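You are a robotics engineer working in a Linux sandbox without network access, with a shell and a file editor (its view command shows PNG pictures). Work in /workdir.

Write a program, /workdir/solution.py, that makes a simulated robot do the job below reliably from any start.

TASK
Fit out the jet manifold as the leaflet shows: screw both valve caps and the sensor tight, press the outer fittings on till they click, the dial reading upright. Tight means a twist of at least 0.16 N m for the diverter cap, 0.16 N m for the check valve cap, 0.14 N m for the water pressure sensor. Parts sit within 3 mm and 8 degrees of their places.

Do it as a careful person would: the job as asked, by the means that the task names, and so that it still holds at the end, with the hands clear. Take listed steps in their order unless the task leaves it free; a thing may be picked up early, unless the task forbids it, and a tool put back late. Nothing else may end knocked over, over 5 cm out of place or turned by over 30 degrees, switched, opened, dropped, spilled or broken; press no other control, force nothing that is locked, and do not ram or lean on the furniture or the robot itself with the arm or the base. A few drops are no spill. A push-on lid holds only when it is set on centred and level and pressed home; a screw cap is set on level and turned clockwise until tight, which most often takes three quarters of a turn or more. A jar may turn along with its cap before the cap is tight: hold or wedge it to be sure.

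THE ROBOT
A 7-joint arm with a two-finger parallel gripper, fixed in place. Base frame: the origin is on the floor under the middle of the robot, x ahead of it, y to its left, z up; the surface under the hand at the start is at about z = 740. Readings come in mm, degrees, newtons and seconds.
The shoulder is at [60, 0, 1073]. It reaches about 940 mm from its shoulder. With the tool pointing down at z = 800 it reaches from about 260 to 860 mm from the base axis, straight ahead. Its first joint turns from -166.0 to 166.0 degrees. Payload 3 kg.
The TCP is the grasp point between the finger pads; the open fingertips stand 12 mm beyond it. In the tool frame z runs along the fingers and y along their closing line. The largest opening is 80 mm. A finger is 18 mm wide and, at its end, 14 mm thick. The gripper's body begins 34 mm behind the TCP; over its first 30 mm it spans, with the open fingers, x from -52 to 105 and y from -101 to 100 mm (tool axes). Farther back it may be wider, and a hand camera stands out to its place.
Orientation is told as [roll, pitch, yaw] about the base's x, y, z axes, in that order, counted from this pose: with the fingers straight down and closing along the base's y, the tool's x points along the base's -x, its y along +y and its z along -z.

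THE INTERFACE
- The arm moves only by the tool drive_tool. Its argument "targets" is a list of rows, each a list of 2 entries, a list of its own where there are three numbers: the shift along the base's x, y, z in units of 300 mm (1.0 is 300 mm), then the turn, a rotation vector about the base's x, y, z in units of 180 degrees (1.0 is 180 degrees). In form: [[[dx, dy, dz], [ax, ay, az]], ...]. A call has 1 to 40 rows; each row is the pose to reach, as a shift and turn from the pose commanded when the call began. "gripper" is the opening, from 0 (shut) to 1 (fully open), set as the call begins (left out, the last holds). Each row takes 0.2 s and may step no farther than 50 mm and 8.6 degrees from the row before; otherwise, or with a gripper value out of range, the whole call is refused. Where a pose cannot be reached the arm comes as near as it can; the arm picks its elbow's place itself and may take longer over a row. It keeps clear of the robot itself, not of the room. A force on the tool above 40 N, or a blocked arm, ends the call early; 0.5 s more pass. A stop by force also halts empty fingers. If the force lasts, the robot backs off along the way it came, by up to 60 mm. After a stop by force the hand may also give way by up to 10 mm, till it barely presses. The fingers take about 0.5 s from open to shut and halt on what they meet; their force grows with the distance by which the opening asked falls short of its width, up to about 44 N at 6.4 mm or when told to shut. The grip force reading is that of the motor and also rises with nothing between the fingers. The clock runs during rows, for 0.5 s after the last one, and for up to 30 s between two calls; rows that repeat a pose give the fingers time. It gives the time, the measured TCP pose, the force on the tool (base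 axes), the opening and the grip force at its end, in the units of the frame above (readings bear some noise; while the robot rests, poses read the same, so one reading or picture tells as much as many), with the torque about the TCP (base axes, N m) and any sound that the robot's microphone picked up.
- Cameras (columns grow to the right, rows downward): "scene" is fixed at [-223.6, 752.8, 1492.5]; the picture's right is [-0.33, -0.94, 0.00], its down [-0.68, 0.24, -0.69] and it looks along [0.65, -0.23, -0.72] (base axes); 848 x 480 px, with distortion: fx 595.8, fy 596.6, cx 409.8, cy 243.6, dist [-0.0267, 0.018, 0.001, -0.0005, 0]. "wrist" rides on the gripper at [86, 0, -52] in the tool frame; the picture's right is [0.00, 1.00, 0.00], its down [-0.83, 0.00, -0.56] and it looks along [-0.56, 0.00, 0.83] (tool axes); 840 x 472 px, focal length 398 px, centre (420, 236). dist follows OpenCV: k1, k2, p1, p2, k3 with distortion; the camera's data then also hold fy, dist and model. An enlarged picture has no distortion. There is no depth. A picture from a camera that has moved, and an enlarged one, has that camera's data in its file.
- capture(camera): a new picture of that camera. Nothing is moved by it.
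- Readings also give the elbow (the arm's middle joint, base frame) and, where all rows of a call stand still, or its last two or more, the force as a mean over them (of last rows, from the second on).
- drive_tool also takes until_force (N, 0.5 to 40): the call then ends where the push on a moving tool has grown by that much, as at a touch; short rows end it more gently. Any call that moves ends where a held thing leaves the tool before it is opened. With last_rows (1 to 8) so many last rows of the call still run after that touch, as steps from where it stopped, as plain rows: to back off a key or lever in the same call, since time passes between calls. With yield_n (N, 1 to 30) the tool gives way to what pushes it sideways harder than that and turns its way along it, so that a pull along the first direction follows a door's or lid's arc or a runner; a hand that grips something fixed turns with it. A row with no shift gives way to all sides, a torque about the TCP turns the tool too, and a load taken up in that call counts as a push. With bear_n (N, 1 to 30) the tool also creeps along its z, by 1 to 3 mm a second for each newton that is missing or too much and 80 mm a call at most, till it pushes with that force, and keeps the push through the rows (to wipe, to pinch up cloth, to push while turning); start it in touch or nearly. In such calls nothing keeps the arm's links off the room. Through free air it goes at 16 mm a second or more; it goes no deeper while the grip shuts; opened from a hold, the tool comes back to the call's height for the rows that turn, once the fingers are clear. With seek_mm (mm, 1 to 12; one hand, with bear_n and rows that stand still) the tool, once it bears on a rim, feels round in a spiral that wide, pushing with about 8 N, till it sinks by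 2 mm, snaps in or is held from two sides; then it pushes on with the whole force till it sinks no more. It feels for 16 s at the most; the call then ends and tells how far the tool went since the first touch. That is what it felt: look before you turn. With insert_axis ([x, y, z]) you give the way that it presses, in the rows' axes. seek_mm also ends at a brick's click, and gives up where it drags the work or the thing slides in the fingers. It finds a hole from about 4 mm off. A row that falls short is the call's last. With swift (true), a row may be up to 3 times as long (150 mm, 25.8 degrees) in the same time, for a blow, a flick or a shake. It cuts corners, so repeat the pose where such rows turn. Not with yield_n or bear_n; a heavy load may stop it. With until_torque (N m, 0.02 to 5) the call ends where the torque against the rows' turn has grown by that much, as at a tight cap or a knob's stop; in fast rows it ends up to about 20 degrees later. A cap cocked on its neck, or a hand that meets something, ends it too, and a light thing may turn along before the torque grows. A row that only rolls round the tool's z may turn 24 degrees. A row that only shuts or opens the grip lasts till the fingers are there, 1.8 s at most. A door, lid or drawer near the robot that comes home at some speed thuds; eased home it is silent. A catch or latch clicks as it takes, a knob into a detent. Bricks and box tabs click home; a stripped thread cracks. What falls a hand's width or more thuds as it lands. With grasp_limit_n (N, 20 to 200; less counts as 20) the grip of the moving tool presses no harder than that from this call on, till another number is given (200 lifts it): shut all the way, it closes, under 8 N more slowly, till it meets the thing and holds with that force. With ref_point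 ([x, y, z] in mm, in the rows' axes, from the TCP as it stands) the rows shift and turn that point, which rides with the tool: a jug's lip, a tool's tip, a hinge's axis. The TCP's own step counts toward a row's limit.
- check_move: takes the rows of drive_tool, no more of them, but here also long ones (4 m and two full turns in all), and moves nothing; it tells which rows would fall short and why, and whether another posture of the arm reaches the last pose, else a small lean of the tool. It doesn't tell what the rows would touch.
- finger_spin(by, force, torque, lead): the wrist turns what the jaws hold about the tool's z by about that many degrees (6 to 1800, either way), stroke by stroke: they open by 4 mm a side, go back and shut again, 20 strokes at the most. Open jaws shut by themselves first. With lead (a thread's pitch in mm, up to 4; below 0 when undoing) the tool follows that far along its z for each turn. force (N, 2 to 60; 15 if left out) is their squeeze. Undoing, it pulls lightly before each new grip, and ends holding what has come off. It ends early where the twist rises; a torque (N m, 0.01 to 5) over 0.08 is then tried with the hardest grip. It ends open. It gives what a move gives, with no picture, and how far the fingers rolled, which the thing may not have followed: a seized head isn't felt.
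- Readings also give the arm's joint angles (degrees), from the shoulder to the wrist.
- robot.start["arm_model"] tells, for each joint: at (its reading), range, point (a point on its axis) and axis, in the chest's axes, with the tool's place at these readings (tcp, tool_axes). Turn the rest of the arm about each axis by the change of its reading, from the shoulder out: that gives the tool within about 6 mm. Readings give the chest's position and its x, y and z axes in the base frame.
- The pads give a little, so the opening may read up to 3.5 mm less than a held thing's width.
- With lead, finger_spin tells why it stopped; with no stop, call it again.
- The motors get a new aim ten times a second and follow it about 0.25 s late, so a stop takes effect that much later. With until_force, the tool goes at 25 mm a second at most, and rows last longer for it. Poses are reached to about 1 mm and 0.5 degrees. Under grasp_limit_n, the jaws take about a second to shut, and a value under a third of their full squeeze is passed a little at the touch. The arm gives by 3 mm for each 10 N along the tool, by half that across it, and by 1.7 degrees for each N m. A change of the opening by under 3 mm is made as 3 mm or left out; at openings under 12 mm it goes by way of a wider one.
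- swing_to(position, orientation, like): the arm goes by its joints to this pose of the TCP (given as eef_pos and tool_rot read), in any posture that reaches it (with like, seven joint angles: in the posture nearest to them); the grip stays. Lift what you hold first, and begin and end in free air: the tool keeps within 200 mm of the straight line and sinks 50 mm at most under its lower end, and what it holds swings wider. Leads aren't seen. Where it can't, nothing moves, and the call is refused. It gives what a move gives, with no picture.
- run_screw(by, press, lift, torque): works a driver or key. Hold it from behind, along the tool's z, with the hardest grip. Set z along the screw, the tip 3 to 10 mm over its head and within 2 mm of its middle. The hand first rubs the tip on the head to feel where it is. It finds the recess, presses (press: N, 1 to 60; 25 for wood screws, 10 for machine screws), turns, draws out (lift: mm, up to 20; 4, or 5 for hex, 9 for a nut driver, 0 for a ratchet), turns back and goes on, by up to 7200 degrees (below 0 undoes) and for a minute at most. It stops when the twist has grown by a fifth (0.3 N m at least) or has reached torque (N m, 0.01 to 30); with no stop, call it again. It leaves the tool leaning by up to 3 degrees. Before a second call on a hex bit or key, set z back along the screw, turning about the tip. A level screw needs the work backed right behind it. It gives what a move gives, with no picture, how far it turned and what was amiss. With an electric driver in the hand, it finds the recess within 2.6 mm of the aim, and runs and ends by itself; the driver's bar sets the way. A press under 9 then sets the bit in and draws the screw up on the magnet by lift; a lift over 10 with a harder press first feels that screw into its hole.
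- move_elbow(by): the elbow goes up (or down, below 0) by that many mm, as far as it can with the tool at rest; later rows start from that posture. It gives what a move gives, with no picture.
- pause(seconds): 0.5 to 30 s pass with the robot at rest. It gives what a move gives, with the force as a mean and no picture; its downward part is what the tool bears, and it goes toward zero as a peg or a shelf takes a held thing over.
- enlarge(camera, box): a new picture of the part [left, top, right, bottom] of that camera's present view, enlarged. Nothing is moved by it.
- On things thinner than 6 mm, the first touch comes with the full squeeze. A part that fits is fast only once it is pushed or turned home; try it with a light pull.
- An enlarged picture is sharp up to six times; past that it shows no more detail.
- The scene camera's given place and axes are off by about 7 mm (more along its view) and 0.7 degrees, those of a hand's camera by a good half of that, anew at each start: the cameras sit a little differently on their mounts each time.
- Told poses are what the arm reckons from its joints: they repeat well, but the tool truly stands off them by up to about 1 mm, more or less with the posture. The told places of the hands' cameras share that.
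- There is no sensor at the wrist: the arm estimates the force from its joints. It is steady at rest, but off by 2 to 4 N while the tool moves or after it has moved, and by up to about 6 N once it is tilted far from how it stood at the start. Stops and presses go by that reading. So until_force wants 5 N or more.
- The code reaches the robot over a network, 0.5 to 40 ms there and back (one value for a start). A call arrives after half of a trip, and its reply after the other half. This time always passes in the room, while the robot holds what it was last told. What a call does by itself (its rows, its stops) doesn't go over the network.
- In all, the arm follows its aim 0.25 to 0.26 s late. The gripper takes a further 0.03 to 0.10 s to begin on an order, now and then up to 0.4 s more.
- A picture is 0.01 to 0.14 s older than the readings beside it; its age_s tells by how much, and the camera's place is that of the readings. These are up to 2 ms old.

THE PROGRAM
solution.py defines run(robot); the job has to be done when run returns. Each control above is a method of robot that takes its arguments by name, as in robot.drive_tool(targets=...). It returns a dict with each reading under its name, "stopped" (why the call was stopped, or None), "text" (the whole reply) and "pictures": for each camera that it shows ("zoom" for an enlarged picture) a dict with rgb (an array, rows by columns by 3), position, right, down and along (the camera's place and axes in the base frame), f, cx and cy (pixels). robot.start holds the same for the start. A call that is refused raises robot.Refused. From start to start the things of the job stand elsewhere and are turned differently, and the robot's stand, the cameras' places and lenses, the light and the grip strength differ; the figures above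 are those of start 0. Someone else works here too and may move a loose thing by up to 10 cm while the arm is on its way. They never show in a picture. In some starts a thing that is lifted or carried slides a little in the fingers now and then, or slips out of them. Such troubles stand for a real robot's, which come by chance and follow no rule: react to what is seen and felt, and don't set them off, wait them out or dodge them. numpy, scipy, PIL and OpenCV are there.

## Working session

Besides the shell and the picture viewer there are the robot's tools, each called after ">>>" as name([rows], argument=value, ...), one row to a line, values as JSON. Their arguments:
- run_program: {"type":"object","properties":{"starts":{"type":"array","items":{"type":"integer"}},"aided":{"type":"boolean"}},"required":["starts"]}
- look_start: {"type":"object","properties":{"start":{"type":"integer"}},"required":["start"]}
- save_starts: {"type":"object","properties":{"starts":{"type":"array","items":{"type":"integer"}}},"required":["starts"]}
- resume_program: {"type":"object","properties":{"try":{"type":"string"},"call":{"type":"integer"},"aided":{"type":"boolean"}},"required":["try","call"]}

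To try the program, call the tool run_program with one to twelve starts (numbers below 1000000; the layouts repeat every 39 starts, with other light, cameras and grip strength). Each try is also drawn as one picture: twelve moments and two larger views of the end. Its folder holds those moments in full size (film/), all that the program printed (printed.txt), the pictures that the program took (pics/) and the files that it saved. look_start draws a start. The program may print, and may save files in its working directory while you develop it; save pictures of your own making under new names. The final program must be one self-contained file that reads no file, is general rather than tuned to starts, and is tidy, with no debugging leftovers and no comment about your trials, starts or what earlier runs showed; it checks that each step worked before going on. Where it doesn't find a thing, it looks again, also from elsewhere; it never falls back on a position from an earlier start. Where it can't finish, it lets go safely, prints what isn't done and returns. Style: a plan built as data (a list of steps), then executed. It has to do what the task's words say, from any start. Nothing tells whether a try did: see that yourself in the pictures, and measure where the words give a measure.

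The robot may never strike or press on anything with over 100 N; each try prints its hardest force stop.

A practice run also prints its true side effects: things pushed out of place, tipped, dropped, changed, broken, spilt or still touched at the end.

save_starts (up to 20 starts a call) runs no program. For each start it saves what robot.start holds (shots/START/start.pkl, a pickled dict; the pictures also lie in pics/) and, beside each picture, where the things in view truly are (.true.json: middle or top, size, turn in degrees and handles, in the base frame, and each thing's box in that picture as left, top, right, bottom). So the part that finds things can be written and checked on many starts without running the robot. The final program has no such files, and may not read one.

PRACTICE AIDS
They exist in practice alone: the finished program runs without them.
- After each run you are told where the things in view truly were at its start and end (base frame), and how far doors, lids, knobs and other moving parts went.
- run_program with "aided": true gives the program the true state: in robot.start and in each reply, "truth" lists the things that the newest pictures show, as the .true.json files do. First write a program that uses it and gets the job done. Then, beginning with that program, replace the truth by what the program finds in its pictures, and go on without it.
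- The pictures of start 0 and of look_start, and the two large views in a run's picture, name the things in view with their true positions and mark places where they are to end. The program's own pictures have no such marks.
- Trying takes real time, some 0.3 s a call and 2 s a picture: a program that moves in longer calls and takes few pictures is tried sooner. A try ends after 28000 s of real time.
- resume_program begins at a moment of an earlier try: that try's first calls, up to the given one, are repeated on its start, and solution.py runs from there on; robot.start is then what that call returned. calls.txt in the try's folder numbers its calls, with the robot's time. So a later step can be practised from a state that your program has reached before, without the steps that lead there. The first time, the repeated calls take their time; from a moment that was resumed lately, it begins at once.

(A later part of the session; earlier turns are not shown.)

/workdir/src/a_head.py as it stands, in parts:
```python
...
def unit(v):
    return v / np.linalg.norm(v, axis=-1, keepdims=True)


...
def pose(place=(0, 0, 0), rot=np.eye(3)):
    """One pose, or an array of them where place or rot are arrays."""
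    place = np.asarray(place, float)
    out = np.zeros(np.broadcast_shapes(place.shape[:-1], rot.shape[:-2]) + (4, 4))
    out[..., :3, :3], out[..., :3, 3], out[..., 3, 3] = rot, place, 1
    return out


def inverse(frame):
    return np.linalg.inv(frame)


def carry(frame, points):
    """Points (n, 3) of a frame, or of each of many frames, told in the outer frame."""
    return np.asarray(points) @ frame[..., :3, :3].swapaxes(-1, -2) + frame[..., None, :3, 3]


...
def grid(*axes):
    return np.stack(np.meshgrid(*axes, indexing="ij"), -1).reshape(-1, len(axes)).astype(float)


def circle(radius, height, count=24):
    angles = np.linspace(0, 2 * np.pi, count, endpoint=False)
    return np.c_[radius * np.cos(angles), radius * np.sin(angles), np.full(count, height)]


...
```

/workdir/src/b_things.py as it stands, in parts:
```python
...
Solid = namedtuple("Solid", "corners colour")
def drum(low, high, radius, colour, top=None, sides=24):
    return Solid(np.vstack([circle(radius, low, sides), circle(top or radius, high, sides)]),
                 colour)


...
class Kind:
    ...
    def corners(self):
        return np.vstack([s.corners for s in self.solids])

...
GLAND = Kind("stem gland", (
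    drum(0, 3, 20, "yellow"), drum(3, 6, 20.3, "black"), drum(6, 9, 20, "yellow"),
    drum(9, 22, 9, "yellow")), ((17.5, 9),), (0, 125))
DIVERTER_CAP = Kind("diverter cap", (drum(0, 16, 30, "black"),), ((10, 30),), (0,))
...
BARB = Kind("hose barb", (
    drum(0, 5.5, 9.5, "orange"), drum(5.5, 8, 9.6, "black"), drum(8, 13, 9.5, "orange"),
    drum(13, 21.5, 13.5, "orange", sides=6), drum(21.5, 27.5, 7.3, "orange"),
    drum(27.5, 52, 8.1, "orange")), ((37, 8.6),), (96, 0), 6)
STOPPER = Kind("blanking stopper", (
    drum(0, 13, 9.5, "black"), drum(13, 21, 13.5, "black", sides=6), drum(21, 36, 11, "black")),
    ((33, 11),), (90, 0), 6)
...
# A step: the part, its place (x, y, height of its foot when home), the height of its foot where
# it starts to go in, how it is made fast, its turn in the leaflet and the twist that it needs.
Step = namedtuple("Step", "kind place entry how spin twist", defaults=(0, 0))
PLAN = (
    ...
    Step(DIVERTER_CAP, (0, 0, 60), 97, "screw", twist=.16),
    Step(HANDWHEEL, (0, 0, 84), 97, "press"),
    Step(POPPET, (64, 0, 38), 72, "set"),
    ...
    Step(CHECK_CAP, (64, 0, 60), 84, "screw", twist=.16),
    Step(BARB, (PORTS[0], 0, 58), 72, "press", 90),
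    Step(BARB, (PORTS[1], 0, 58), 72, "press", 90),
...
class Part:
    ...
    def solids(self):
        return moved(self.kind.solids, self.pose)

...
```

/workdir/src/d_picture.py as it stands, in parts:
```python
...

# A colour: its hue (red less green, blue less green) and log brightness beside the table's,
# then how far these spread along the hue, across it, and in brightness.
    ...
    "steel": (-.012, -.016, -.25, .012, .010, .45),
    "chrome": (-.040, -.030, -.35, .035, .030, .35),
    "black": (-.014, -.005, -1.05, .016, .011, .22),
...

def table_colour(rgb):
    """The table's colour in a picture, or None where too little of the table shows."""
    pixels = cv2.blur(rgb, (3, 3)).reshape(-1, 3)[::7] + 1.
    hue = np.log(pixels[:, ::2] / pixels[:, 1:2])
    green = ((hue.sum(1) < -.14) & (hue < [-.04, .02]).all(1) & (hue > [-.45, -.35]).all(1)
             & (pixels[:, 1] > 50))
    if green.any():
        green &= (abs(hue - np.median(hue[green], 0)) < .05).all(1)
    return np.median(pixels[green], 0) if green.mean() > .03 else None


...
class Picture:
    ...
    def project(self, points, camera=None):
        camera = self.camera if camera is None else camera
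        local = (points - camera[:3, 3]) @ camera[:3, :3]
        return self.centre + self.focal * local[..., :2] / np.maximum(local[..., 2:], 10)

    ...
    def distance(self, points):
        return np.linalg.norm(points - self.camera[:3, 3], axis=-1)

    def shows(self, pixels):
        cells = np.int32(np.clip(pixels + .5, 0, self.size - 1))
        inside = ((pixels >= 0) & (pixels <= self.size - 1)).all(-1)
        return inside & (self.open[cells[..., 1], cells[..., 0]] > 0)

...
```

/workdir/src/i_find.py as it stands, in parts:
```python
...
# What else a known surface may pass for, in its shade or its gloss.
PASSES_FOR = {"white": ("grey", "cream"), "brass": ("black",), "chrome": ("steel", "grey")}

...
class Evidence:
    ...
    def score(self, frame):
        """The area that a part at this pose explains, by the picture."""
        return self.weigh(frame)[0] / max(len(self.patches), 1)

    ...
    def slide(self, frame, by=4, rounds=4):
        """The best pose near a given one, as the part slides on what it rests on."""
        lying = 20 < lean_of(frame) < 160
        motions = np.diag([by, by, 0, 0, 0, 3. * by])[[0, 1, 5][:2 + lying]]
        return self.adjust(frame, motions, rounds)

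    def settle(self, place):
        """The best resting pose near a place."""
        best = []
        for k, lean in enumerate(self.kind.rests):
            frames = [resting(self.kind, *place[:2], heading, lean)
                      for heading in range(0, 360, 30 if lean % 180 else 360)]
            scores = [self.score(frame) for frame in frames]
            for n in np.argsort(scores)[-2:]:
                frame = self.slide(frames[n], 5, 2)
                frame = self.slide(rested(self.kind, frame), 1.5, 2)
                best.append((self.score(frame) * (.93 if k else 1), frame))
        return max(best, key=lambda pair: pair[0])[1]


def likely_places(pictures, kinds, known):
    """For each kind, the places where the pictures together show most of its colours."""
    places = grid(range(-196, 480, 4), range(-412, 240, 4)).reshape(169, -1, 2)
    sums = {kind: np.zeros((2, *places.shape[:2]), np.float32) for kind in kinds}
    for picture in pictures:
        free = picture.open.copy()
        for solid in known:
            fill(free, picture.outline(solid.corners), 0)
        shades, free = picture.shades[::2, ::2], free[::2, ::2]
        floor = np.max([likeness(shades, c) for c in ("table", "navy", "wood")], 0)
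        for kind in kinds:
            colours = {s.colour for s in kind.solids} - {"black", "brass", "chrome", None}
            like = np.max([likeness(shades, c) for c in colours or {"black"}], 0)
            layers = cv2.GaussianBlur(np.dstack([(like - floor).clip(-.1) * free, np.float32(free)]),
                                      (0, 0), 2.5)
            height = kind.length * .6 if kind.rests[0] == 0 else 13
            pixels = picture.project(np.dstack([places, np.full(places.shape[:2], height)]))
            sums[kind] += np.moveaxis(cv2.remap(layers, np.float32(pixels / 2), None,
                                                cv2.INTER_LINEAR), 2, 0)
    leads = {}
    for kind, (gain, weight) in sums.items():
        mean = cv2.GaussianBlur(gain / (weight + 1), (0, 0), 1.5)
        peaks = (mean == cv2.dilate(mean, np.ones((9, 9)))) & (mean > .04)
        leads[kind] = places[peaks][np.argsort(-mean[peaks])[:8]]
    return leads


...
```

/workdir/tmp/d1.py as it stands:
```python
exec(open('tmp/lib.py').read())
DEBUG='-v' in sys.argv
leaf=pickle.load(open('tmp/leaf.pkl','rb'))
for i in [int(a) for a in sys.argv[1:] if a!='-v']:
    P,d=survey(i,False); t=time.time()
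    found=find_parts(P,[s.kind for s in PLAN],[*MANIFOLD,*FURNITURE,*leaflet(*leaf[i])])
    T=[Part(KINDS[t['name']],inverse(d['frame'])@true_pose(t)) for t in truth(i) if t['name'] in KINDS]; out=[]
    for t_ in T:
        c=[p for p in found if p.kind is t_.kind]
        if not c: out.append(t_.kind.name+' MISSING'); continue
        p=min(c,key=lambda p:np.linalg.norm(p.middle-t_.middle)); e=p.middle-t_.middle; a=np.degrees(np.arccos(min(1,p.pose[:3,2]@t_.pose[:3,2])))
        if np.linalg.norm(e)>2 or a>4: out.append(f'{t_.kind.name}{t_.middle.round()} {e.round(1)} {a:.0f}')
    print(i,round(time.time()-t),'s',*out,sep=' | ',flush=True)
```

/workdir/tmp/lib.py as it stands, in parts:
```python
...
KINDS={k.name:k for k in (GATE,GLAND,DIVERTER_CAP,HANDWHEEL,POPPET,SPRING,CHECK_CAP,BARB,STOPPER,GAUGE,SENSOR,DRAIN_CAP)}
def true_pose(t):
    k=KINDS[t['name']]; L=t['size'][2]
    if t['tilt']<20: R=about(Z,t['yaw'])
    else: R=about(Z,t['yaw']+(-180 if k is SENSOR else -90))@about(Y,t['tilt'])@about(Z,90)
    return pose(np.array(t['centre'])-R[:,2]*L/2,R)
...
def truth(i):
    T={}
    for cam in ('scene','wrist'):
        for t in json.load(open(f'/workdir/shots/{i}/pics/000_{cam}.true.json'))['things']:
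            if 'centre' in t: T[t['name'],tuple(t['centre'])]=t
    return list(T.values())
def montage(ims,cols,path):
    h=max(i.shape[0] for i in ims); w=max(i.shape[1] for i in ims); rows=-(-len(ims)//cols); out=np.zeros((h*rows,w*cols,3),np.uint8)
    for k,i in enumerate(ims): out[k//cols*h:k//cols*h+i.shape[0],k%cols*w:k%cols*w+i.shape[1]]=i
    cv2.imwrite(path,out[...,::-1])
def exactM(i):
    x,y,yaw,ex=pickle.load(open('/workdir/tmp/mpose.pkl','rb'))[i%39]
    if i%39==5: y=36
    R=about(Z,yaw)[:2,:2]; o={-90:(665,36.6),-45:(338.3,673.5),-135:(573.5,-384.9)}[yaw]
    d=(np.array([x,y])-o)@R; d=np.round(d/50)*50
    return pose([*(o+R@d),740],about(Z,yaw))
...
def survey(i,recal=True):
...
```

View /workdir/tmp/a.png

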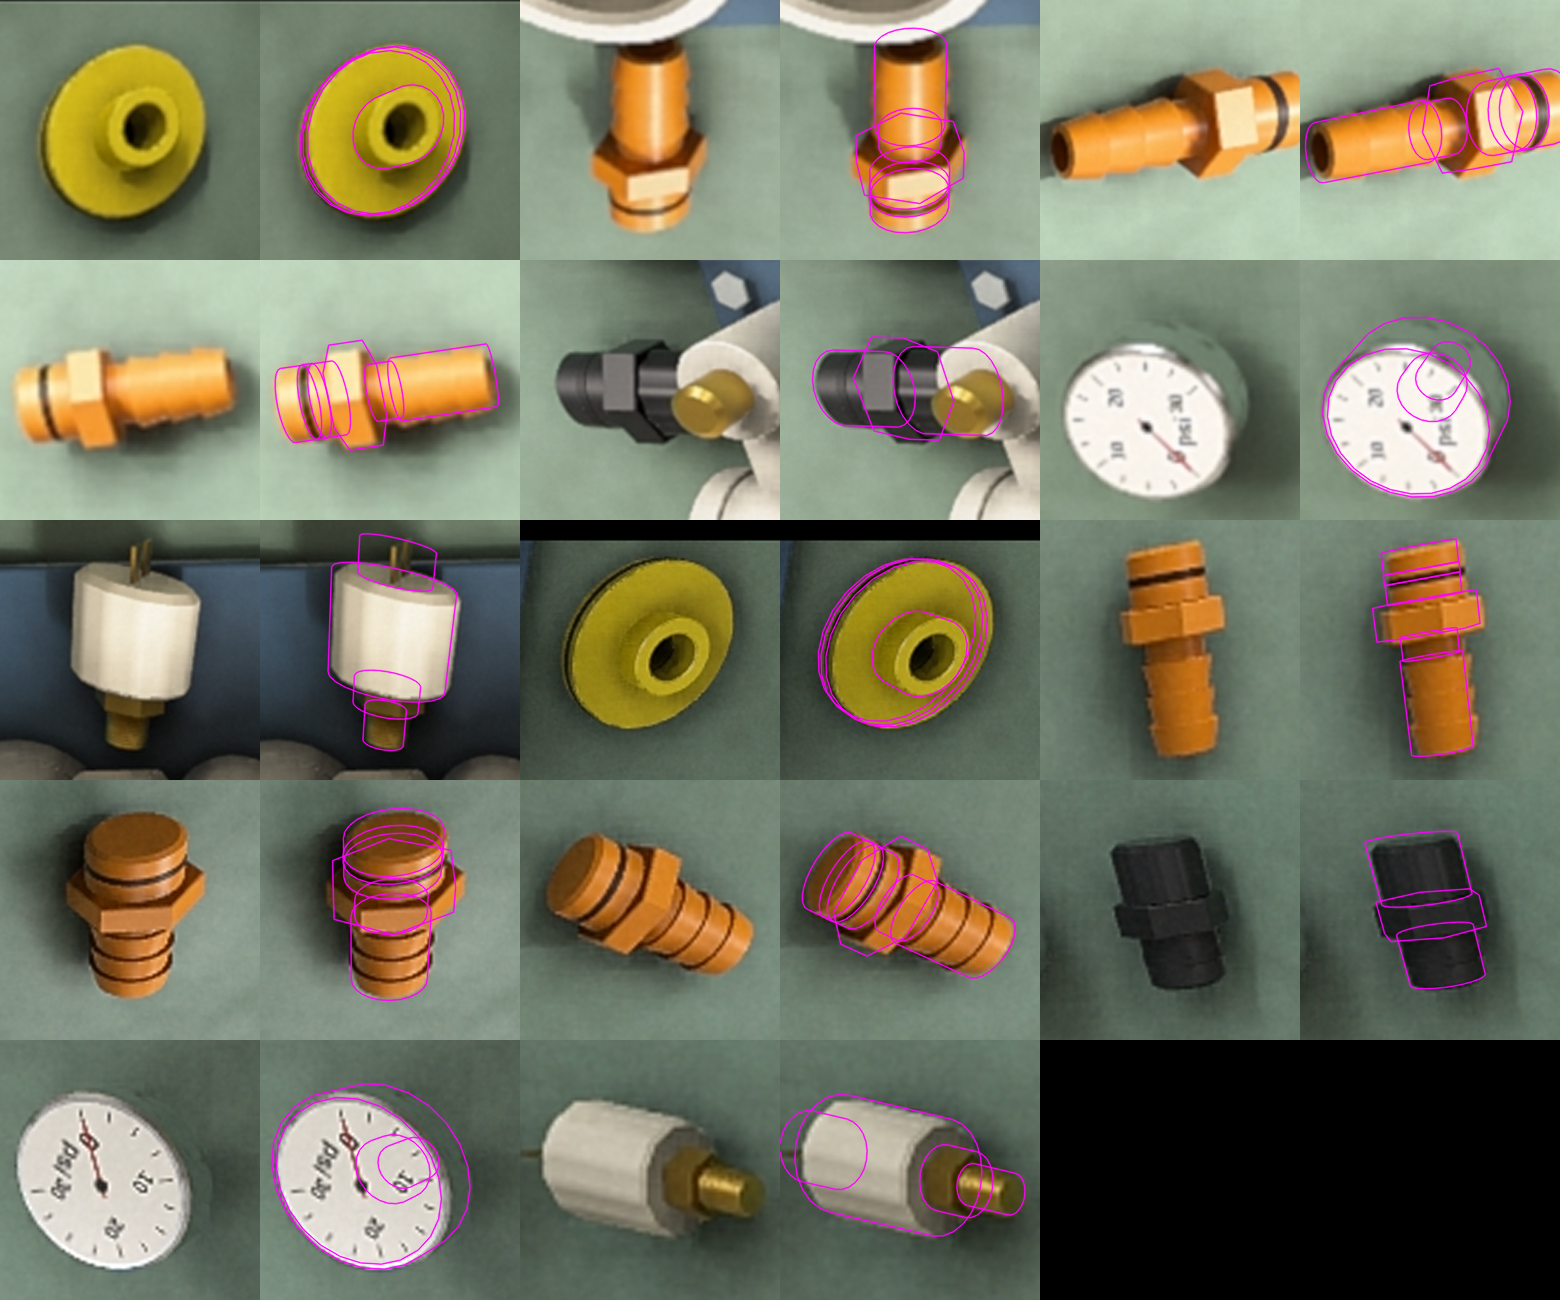

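```bash
cd /workdir && cat > tmp/q.py <<'E'
exec(open('tmp/lib.py').read())
for t in truth(3):
    if t['name'] in ('hose barb','blanking stopper','water pressure sensor'):
        print({k:v for k,v in t.items() if k not in('box',)})
        p=Part(KINDS[t['name']],true_pose(t)); print([ (s.corners[:6,2]-740).round(1) for s in p.solids if len(s.corners)==12], (carry(p.pose,p.kind.skin)[:,2].min()-740).round(1))
E
python3 tmp/q.py
```

```text
{'name': 'hose barb', 'centre': [84.0, 546.0, 751.0], 'size': [27.0, 23.0, 52.0], 'yaw': 144.0, 'tilt': 96, 'foot_top_z': [737.0, 766.0]}
[array([12.4, 24. , 24. , 12.4,  0.7,  0.7])] -0.2
{'name': 'hose barb', 'centre': [270.0, 430.0, 751.0], 'size': [27.0, 23.0, 52.0], 'yaw': -108.0, 'tilt': 96, 'foot_top_z': [737.0, 766.0]}
[array([12.4, 24. , 24. , 12.4,  0.7,  0.7])] -0.2
{'name': 'hose barb', 'centre': [383.0, 402.0, 751.0], 'size': [27.0, 23.0, 52.0], 'yaw': -92.0, 'tilt': 96, 'foot_top_z': [737.0, 766.0]}
[array([12.4, 24. , 24. , 12.4,  0.7,  0.7])] -0.2
{'name': 'blanking stopper', 'centre': [617.0, 408.0, 752.0], 'size': [27.0, 23.0, 36.0], 'yaw': -42.0, 'tilt': 90, 'foot_top_z': [740.0, 763.0]}
[array([12. , 23.7, 23.7, 12. ,  0.3,  0.3])] 0.3
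{'name': 'water pressure sensor', 'centre': [528.0, 342.0, 755.0], 'size': [30.0, 30.0, 50.0], 'yaw': 121.0, 'tilt': 90, 'foot_top_z': [740.0, 770.0]}
[] 0.0
```

```bash
cd /workdir && python3 - <<'E'
import cv2
a=cv2.imread('tmp/a.png'); cv2.imwrite('tmp/b.png',cv2.resize(a[780:1040,0:520],None,fx=2,fy=2))
E
grep -n "def drum" -A4 src/b_things.py
```

```text
6:def drum(low, high, radius, colour, top=None, sides=24):
7-    return Solid(np.vstack([circle(radius, low, sides), circle(top or radius, high, sides)]),
8-                 colour)
9-
10-
```

View /workdir/tmp/b.png

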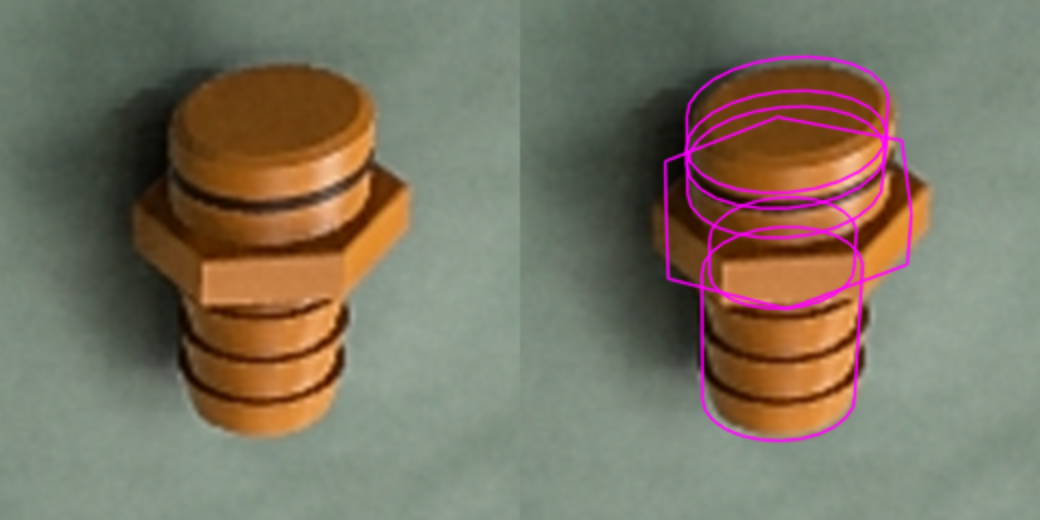

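```bash
cd /workdir && cat > tmp/q.py <<'E'
exec(open('tmp/lib.py').read())
P,d=survey(3,False)
T=[Part(KINDS[t['name']],inverse(d['frame'])@true_pose(t)) for t in truth(3) if t['name']=='hose barb']
t=T[1]
c=[p for p in P if p.shows(p.project(t.middle+grid(*[(-22,22)]*3))).all()]
p=min(c,key=lambda p:p.distance(t.middle))
print(t.pose.round(2)); print(p.camera.round(2)); s=t.solids[3]; print(np.c_[s.corners,p.project(s.corners)].round(1))
E
python3 tmp/q.py
```

```text
[[   0.45   -0.09   -0.89  146.02]
 [  -0.89   -0.05   -0.45 -208.44]
 [  -0.      0.99   -0.1    13.65]
 [   0.      0.      0.      1.  ]]
[[ -0.01  -0.83  -0.56 247.83]
 [ -1.     0.01   0.    -9.1 ]
 [  0.     0.56  -0.83 235.21]
 [  0.     0.     0.     1.  ]]
[[ 140.6 -226.3   12.3  775.1  171.2]
 [ 136.5 -220.9   23.9  777.   186.1]
 [ 130.4 -208.8   23.9  752.   195.5]
 [ 128.4 -202.3   12.3  727.3  189.6]
 [ 132.5 -207.7    0.7  726.8  175.4]
 [ 138.7 -219.8    0.7  749.7  166.4]
 [ 133.1 -230.2   11.4  774.3  181.5]
 [ 128.9 -224.7   23.   776.2  196.4]
 [ 122.8 -212.7   23.   751.7  205.5]
 [ 120.8 -206.1   11.4  727.5  199.3]
 [ 125.  -211.6   -0.2  727.   185.2]
 [ 131.1 -223.6   -0.2  749.5  176.4]]
```

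```bash
cd /workdir && cat > tmp/v3.py <<'E'
exec(open('tmp/lib.py').read())
ims=[]
for i in (5,3,0,1):
    P,d=survey(i,False)
    T=[Part(KINDS[t['name']],inverse(d['frame'])@true_pose(t)) for t in truth(i) if t['name'] in KINDS]
    for t in T:
        if t.kind not in (BARB,STOPPER): continue
        def roll(p): v=carry(inverse(t.pose),[p.camera[:3,3]])[0]; return abs(np.degrees(np.arctan2(v[0],v[1])))
        c=[p for p in P if p.shows(p.project(t.middle+grid(*[(-22,22)]*3))).all() and roll(p)<7]
        if not c: continue
        p=min(c,key=lambda p:p.distance(t.middle)); q=p.project(t.middle); r=int(34*p.focal/((t.middle-p.camera[:3,3])@p.camera[:3,2])); k=130/r
        A=np.array([[k,0,130-k*q[0]],[0,k,130-k*q[1]]]); im=cv2.warpAffine(p.rgb,A,(260,260),flags=cv2.INTER_CUBIC); o=im.copy()
        for s in t.solids:
            u=(p.project(s.corners)-q)*k+130
            if len(u)==12: cv2.polylines(o,[np.int32(u[:6]*16),np.int32(u[6:]*16)],True,(255,0,255),1,cv2.LINE_AA,4)
        ims+= [im,o]
montage(ims[:12],6,'tmp/a.png')
E
python3 tmp/v3.py
```

```text
(no output)
```

View /workdir/tmp/a.png

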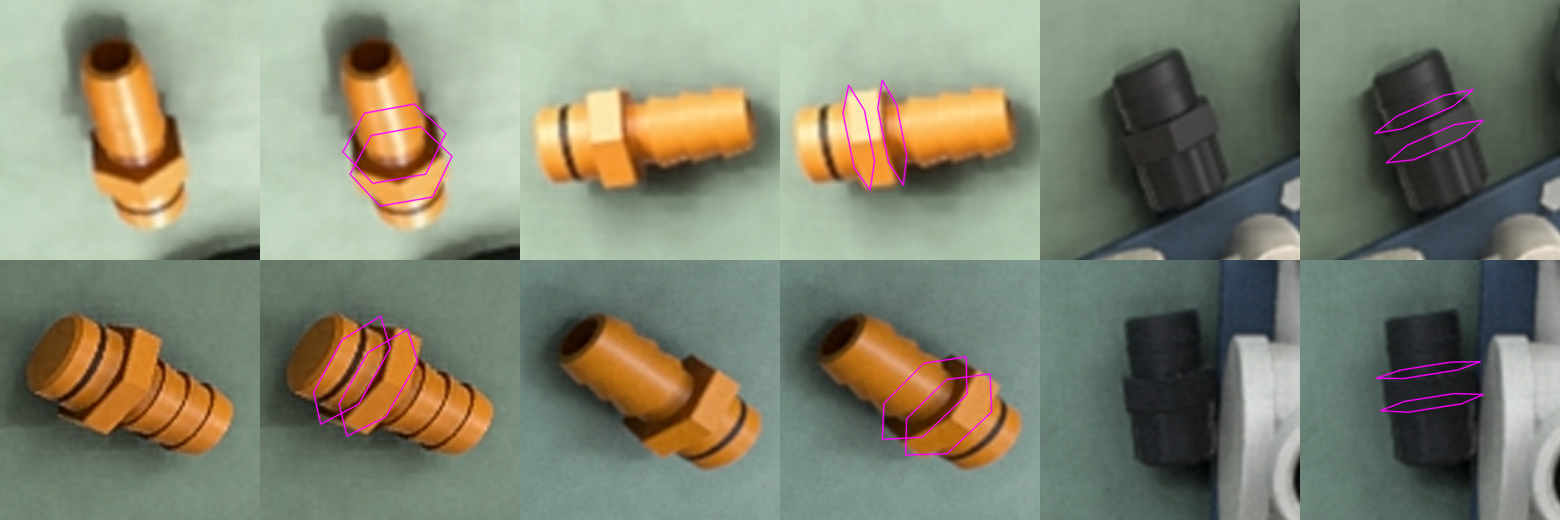

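```bash
cd /workdir && python3 - <<'E'
s=open('src/d_picture.py').read()
a=s.index("# A colour:"); b=s.index("def table_colour")
s=s[:a]+'''# A colour is one or two shades. A shade: its hue (red less green, blue less green) and its log
# brightness beside the table's, then how far these spread along the hue, across it, in brightness.
GLARE = (.001, -.008, .60, .008, .007, .22)
COLOURS = {
    "table": [(-.051, -.040, -.10, .008, .006, .35)],
    "navy": [(-.066, .053, -.40, .015, .009, .27)],
    "wood": [(.090, -.105, -.05, .018, .011, .30)],
    "white": [(.004, -.028, .05, .010, .007, .40), GLARE],
    "cream": [(.006, -.036, .25, .009, .008, .28), GLARE],
    "grey": [(-.014, .003, -.08, .006, .006, .12), (-.026, -.011, -.55, .010, .007, .20)],
    "black": [(-.007, -.001, -.68, .007, .007, .17), (-.028, -.020, -1.2, .016, .008, .22)],
    "steel": [(-.014, -.018, -.05, .011, .008, .30)],
    "brass": [(.060, -.185, -.45, .035, .022, .40)],
    "yellow": [(.039, -.310, -.05, .055, .012, .35)],
    "orange": [(.185, -.205, -.15, .050, .022, .33)],
    "red": [(.345, .018, -.35, .065, .014, .35)],
    "green": [(-.250, -.163, -.45, .055, .010, .28)],
    "sky": [(-.160, .095, .10, .025, .010, .25)],
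}


def likeness(shades, colour):
    """From 0 to 1, how well shades (..., 3) go with a colour."""
    nearest = np.inf
    for red, blue, light, along, across, spread in COLOURS[colour]:
        c, s = unit(np.array([red, blue]))
        off = (shades - np.float32([red, blue, light])) @ np.float32(
            [[c / along, -s / across, 0], [s / along, c / across, 0], [0, 0, 1 / spread]])
        nearest = np.minimum(nearest, np.einsum("...i,...i", off, off))
    return 1 / (1 + np.square(nearest / 9))


'''+s[b:]
open('src/d_picture.py','w').write(s)
s=open('src/b_things.py').read()
s=s.replace('''    drum(0, 5.5, 9.5, "orange"), drum(5.5, 8, 9.6, "black"), drum(8, 13, 9.5, "orange"),
    drum(13, 21.5, 13.5, "orange", sides=6), drum(21.5, 27.5, 7.3, "orange"),
    drum(27.5, 52, 8.1, "orange")), ((37, 8.6),), (96, 0), 6)''','''    drum(0, 13, 9.5, "orange"), drum(13, 21.5, 12.2, "orange"), drum(21.5, 27.5, 7.3, "orange"),
    drum(27.5, 44, 8.2, "orange"), drum(44, 52, 8.6, "orange", 7)), ((37, 8.6),), (96, 0), 6)''')
s=s.replace('drum(13, 21, 13.5, "black", sides=6)','drum(13, 21, 12.2, "black")')
s=s.replace('drum(0, 3, 20, "yellow"), drum(3, 6, 20.3, "black"), drum(6, 9, 20, "yellow"),\n    drum(9, 22, 9, "yellow")), ','drum(0, 6, 20.3, None), drum(6, 9, 20, "yellow"), drum(9, 22, 9, "yellow")),\n    ')
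s=s.replace('"chrome"','None')
s=s.replace('def drum(low, high, radius, colour, top=None, sides=24):\n    return Solid(np.vstack([circle(radius, low, sides), circle(top or radius, high, sides)]),\n                 colour)','def drum(low, high, radius, colour, top=None):\n    return Solid(np.vstack([circle(radius, low), circle(top or radius, high)]), colour)')
s=s.replace(', "press", 90)',', "press")').replace('"kind place entry how spin twist", defaults=(0, 0)','"kind place entry how twist", defaults=(0,)').replace("how it is made fast, its turn in the leaflet and the twist that it needs","how it is made fast and the twist that it needs")
open('src/b_things.py','w').write(s)
s=open('src/i_find.py').read()
s=s.replace('{"white": ("grey", "cream"), "brass": ("black",), "chrome": ("steel", "grey")}','{"white": ("cream",), "brass": ("black",)}')
s=s.replace('''            scores = [self.score(frame) for frame in frames]
            for n in np.argsort(scores)[-2:]:
                frame = self.slide(frames[n], 5, 2)
''','''            n = np.argmax([self.score(frame) for frame in frames])
            for n in {n, (n + len(frames) // 2) % len(frames)}:
                frame = self.slide(frames[n], 5, 2)
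''').replace('{"black", "brass", "chrome", None}','{"black", "brass", None}')
open('src/i_find.py','w').write(s)
E
(python3 tmp/d1.py 0 5 11 20 1 3 9 > tmp/o1.txt 2>&1 & python3 tmp/d1.py 16 25 28 35 8 24 38 > tmp/o2.txt 2>&1; wait); cat tmp/o1.txt tmp/o2.txt
```

```text
0 | 10 | s
5 | 11 | s | blanking stopper[252. -40.  12.] [-1.8  1.4  0.3] 2
11 | 11 | s | pressure gauge[118. 129.  23.] [ 1.3 13.  10.2] 55
20 | 10 | s | coil spring[-115.  -75.   19.] [ 508.6 -291.3   -8.9] 90 | water pressure sensor[182.  82.  23.] [ 3.9 -2.3 -0.7] 80
1 | 12 | s | diverter cap[ 198. -243.    8.] [1.2 1.7 0.1] 0 | blanking stopper[ 153. -157.   12.] [0.7 2.  0.3] 177 | water pressure sensor[355.  19.  15.] [1.3 2.1 0.1] 2
3 | 11 | s
9 | 12 | s | blanking stopper[127. -87.  12.] [-0.9  0.7  0.1] 5
16 | 11 | s | blanking stopper[375. -38.  12.] [-0.6  1.4  0.2] 4 | water pressure sensor[96. 68. 23.] [-3.3  3.4  0. ] 87
25 | 12 | s | hose barb[166. -82.  12.] [-0.6 -0.7 -0.3] 5 | blanking stopper[253.  -1.  12.] [-2.4  0.6  0.2] 3
28 | 12 | s | diverter cap[362.  -6.   8.] [ 0.1  2.1 -0. ] 0 | blanking stopper[ -81. -269.   12.] [-0.   2.6  0.2] 1 | pressure gauge MISSING
35 | 10 | s | stem gland[-134. -224.   12.] [-1.6 -1.6 -0.6] 0 | coil spring[-88.  65.  20.] [ 546.3 -422.6   -9.3] 90 | blanking stopper[447. -55.  13.] [-2.   0.5 -0.4] 3 | drain cap[272.  84.  11.] [-0.7 -1.7 -1.1] 0
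8 | 11 | s
24 | 11 | s | valve handwheel[-139.  143.   12.] [-2.   0.2  0. ] 0 | blanking stopper[66. 85. 12.] [-0.5 -0.9  0.2] 4
38 | 11 | s | water pressure sensor[146. -87.  15.] [-0.8 -0.2 -0. ] 90
```

```bash
cd /workdir && cat > tmp/v4.py <<'E'
exec(open('tmp/lib.py').read())
ims=[]
for a in sys.argv[1:]:
    i,name=a.split(':'); i=int(i)
    P,d=survey(i,False)
    t=[Part(KINDS[t['name']],inverse(d['frame'])@true_pose(t)) for t in truth(i) if name in t['name'] and t['name'] in KINDS][0]
    c=sorted([p for p in P if p.shows(p.project(t.middle+grid(*[(-9,9)]*3))).all()],key=lambda p:p.distance(t.middle))[:3]
    for p in (c*3)[:3]:
        q=p.project(t.middle); r=int(50*p.focal/((t.middle-p.camera[:3,3])@p.camera[:3,2])); k=130/r
        A=np.array([[k,0,130-k*q[0]],[0,k,130-k*q[1]]]); ims.append(cv2.warpAffine(p.rgb,A,(260,260),flags=cv2.INTER_CUBIC))
montage(ims,6,'tmp/a.png')
for i in range(39):
    F=exactM(i); print(i,[ (carry(inverse(F),[t['centre']])[0].round().tolist(),t['yaw'],t['size']) for t in truth(i) if 'stand' in t['name']][:1]) if i%6==5 else 0
E
python3 tmp/v4.py 11:gauge 28:gauge 20:spring 35:spring 20:sensor 16:sensor
```

```text
5 []
11 []
17 []
23 []
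29 []
35 []
```

View /workdir/tmp/a.png

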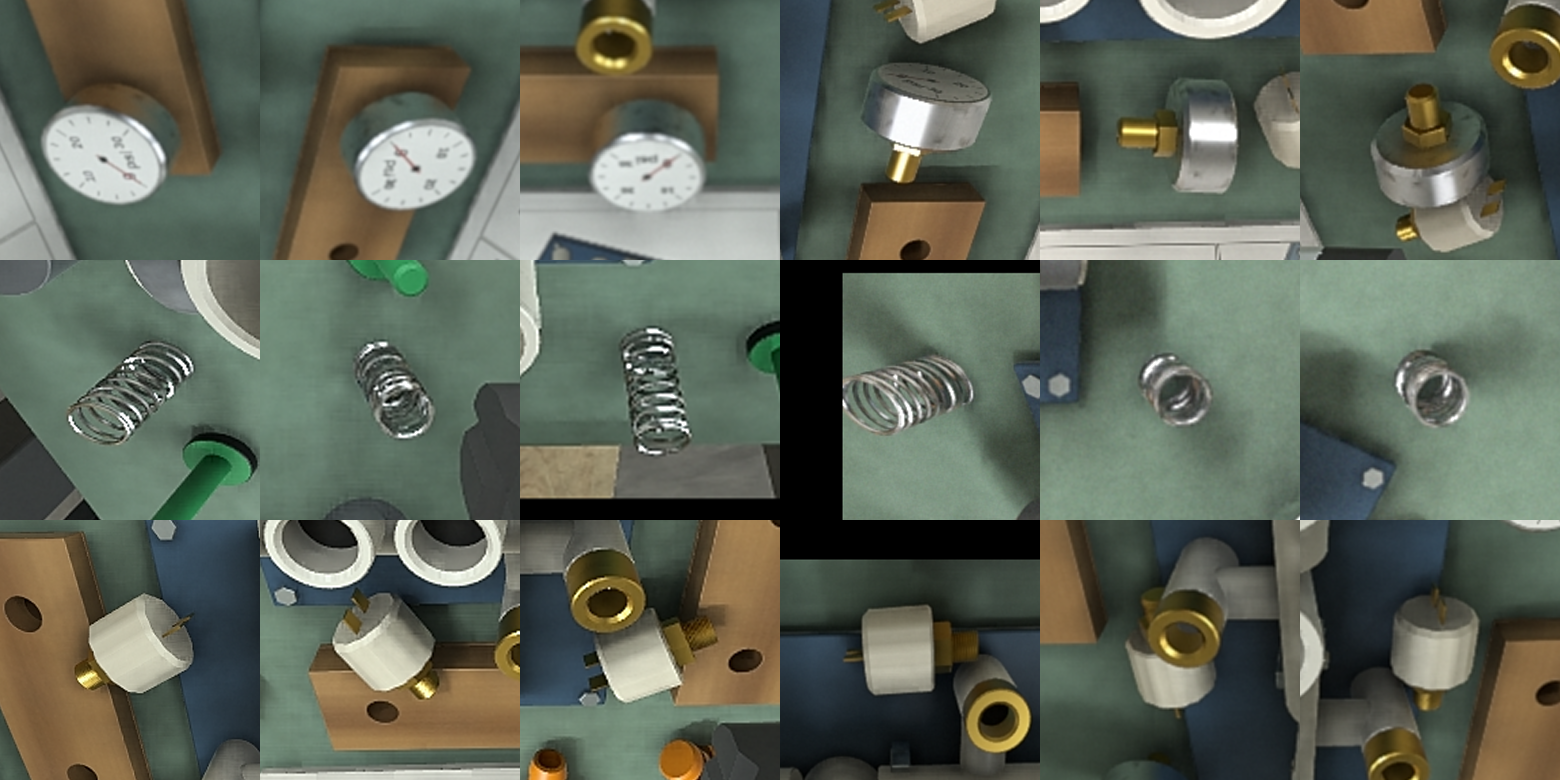

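```bash
cd /workdir && cat > tmp/w1.py <<'E'
exec(open('tmp/lib.py').read())
ims=[]
for a in sys.argv[1:]:
    i,name=a.split(':'); i=int(i)
    P,d=survey(i,False)
    t=[Part(KINDS[t['name']],inverse(d['frame'])@true_pose(t)) for t in truth(i) if name in t['name'] and t['name'] in KINDS][0]
    c=sorted([p for p in P if p.shows(p.project(t.middle+grid(*[(-9,9)]*3))).all()],key=lambda p:p.distance(t.middle))
    for p in (c[0],c[-1]):
        L=p.shades[...,2].copy()
        k5=cv2.getStructuringElement(cv2.MORPH_ELLIPSE,(9,9))
        busy=cv2.morphologyEx(L,cv2.MORPH_CLOSE,k5)-cv2.morphologyEx(L,cv2.MORPH_OPEN,k5)
        b=cv2.morphologyEx(cv2.morphologyEx(busy,cv2.MORPH_CLOSE,k5),cv2.MORPH_OPEN,k5)
        q=p.project(t.middle); r=int(50*p.focal/((t.middle-p.camera[:3,3])@p.camera[:3,2])); k=95/r
        A=np.array([[k,0,95-k*q[0]],[0,k,95-k*q[1]]])
        for im in (p.rgb,cv2.applyColorMap(np.uint8(np.clip(b/.6,0,1)*255),cv2.COLORMAP_JET)[...,::-1]): ims.append(cv2.warpAffine(np.ascontiguousarray(im),A,(190,190)))
montage(ims,8,'tmp/a.png')
E
python3 tmp/w1.py 20:spring 35:spring 0:spring 5:spring 11:spring 1:spring 3:spring 9:spring 16:spring 8:spring
```

```text
(no output)
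```

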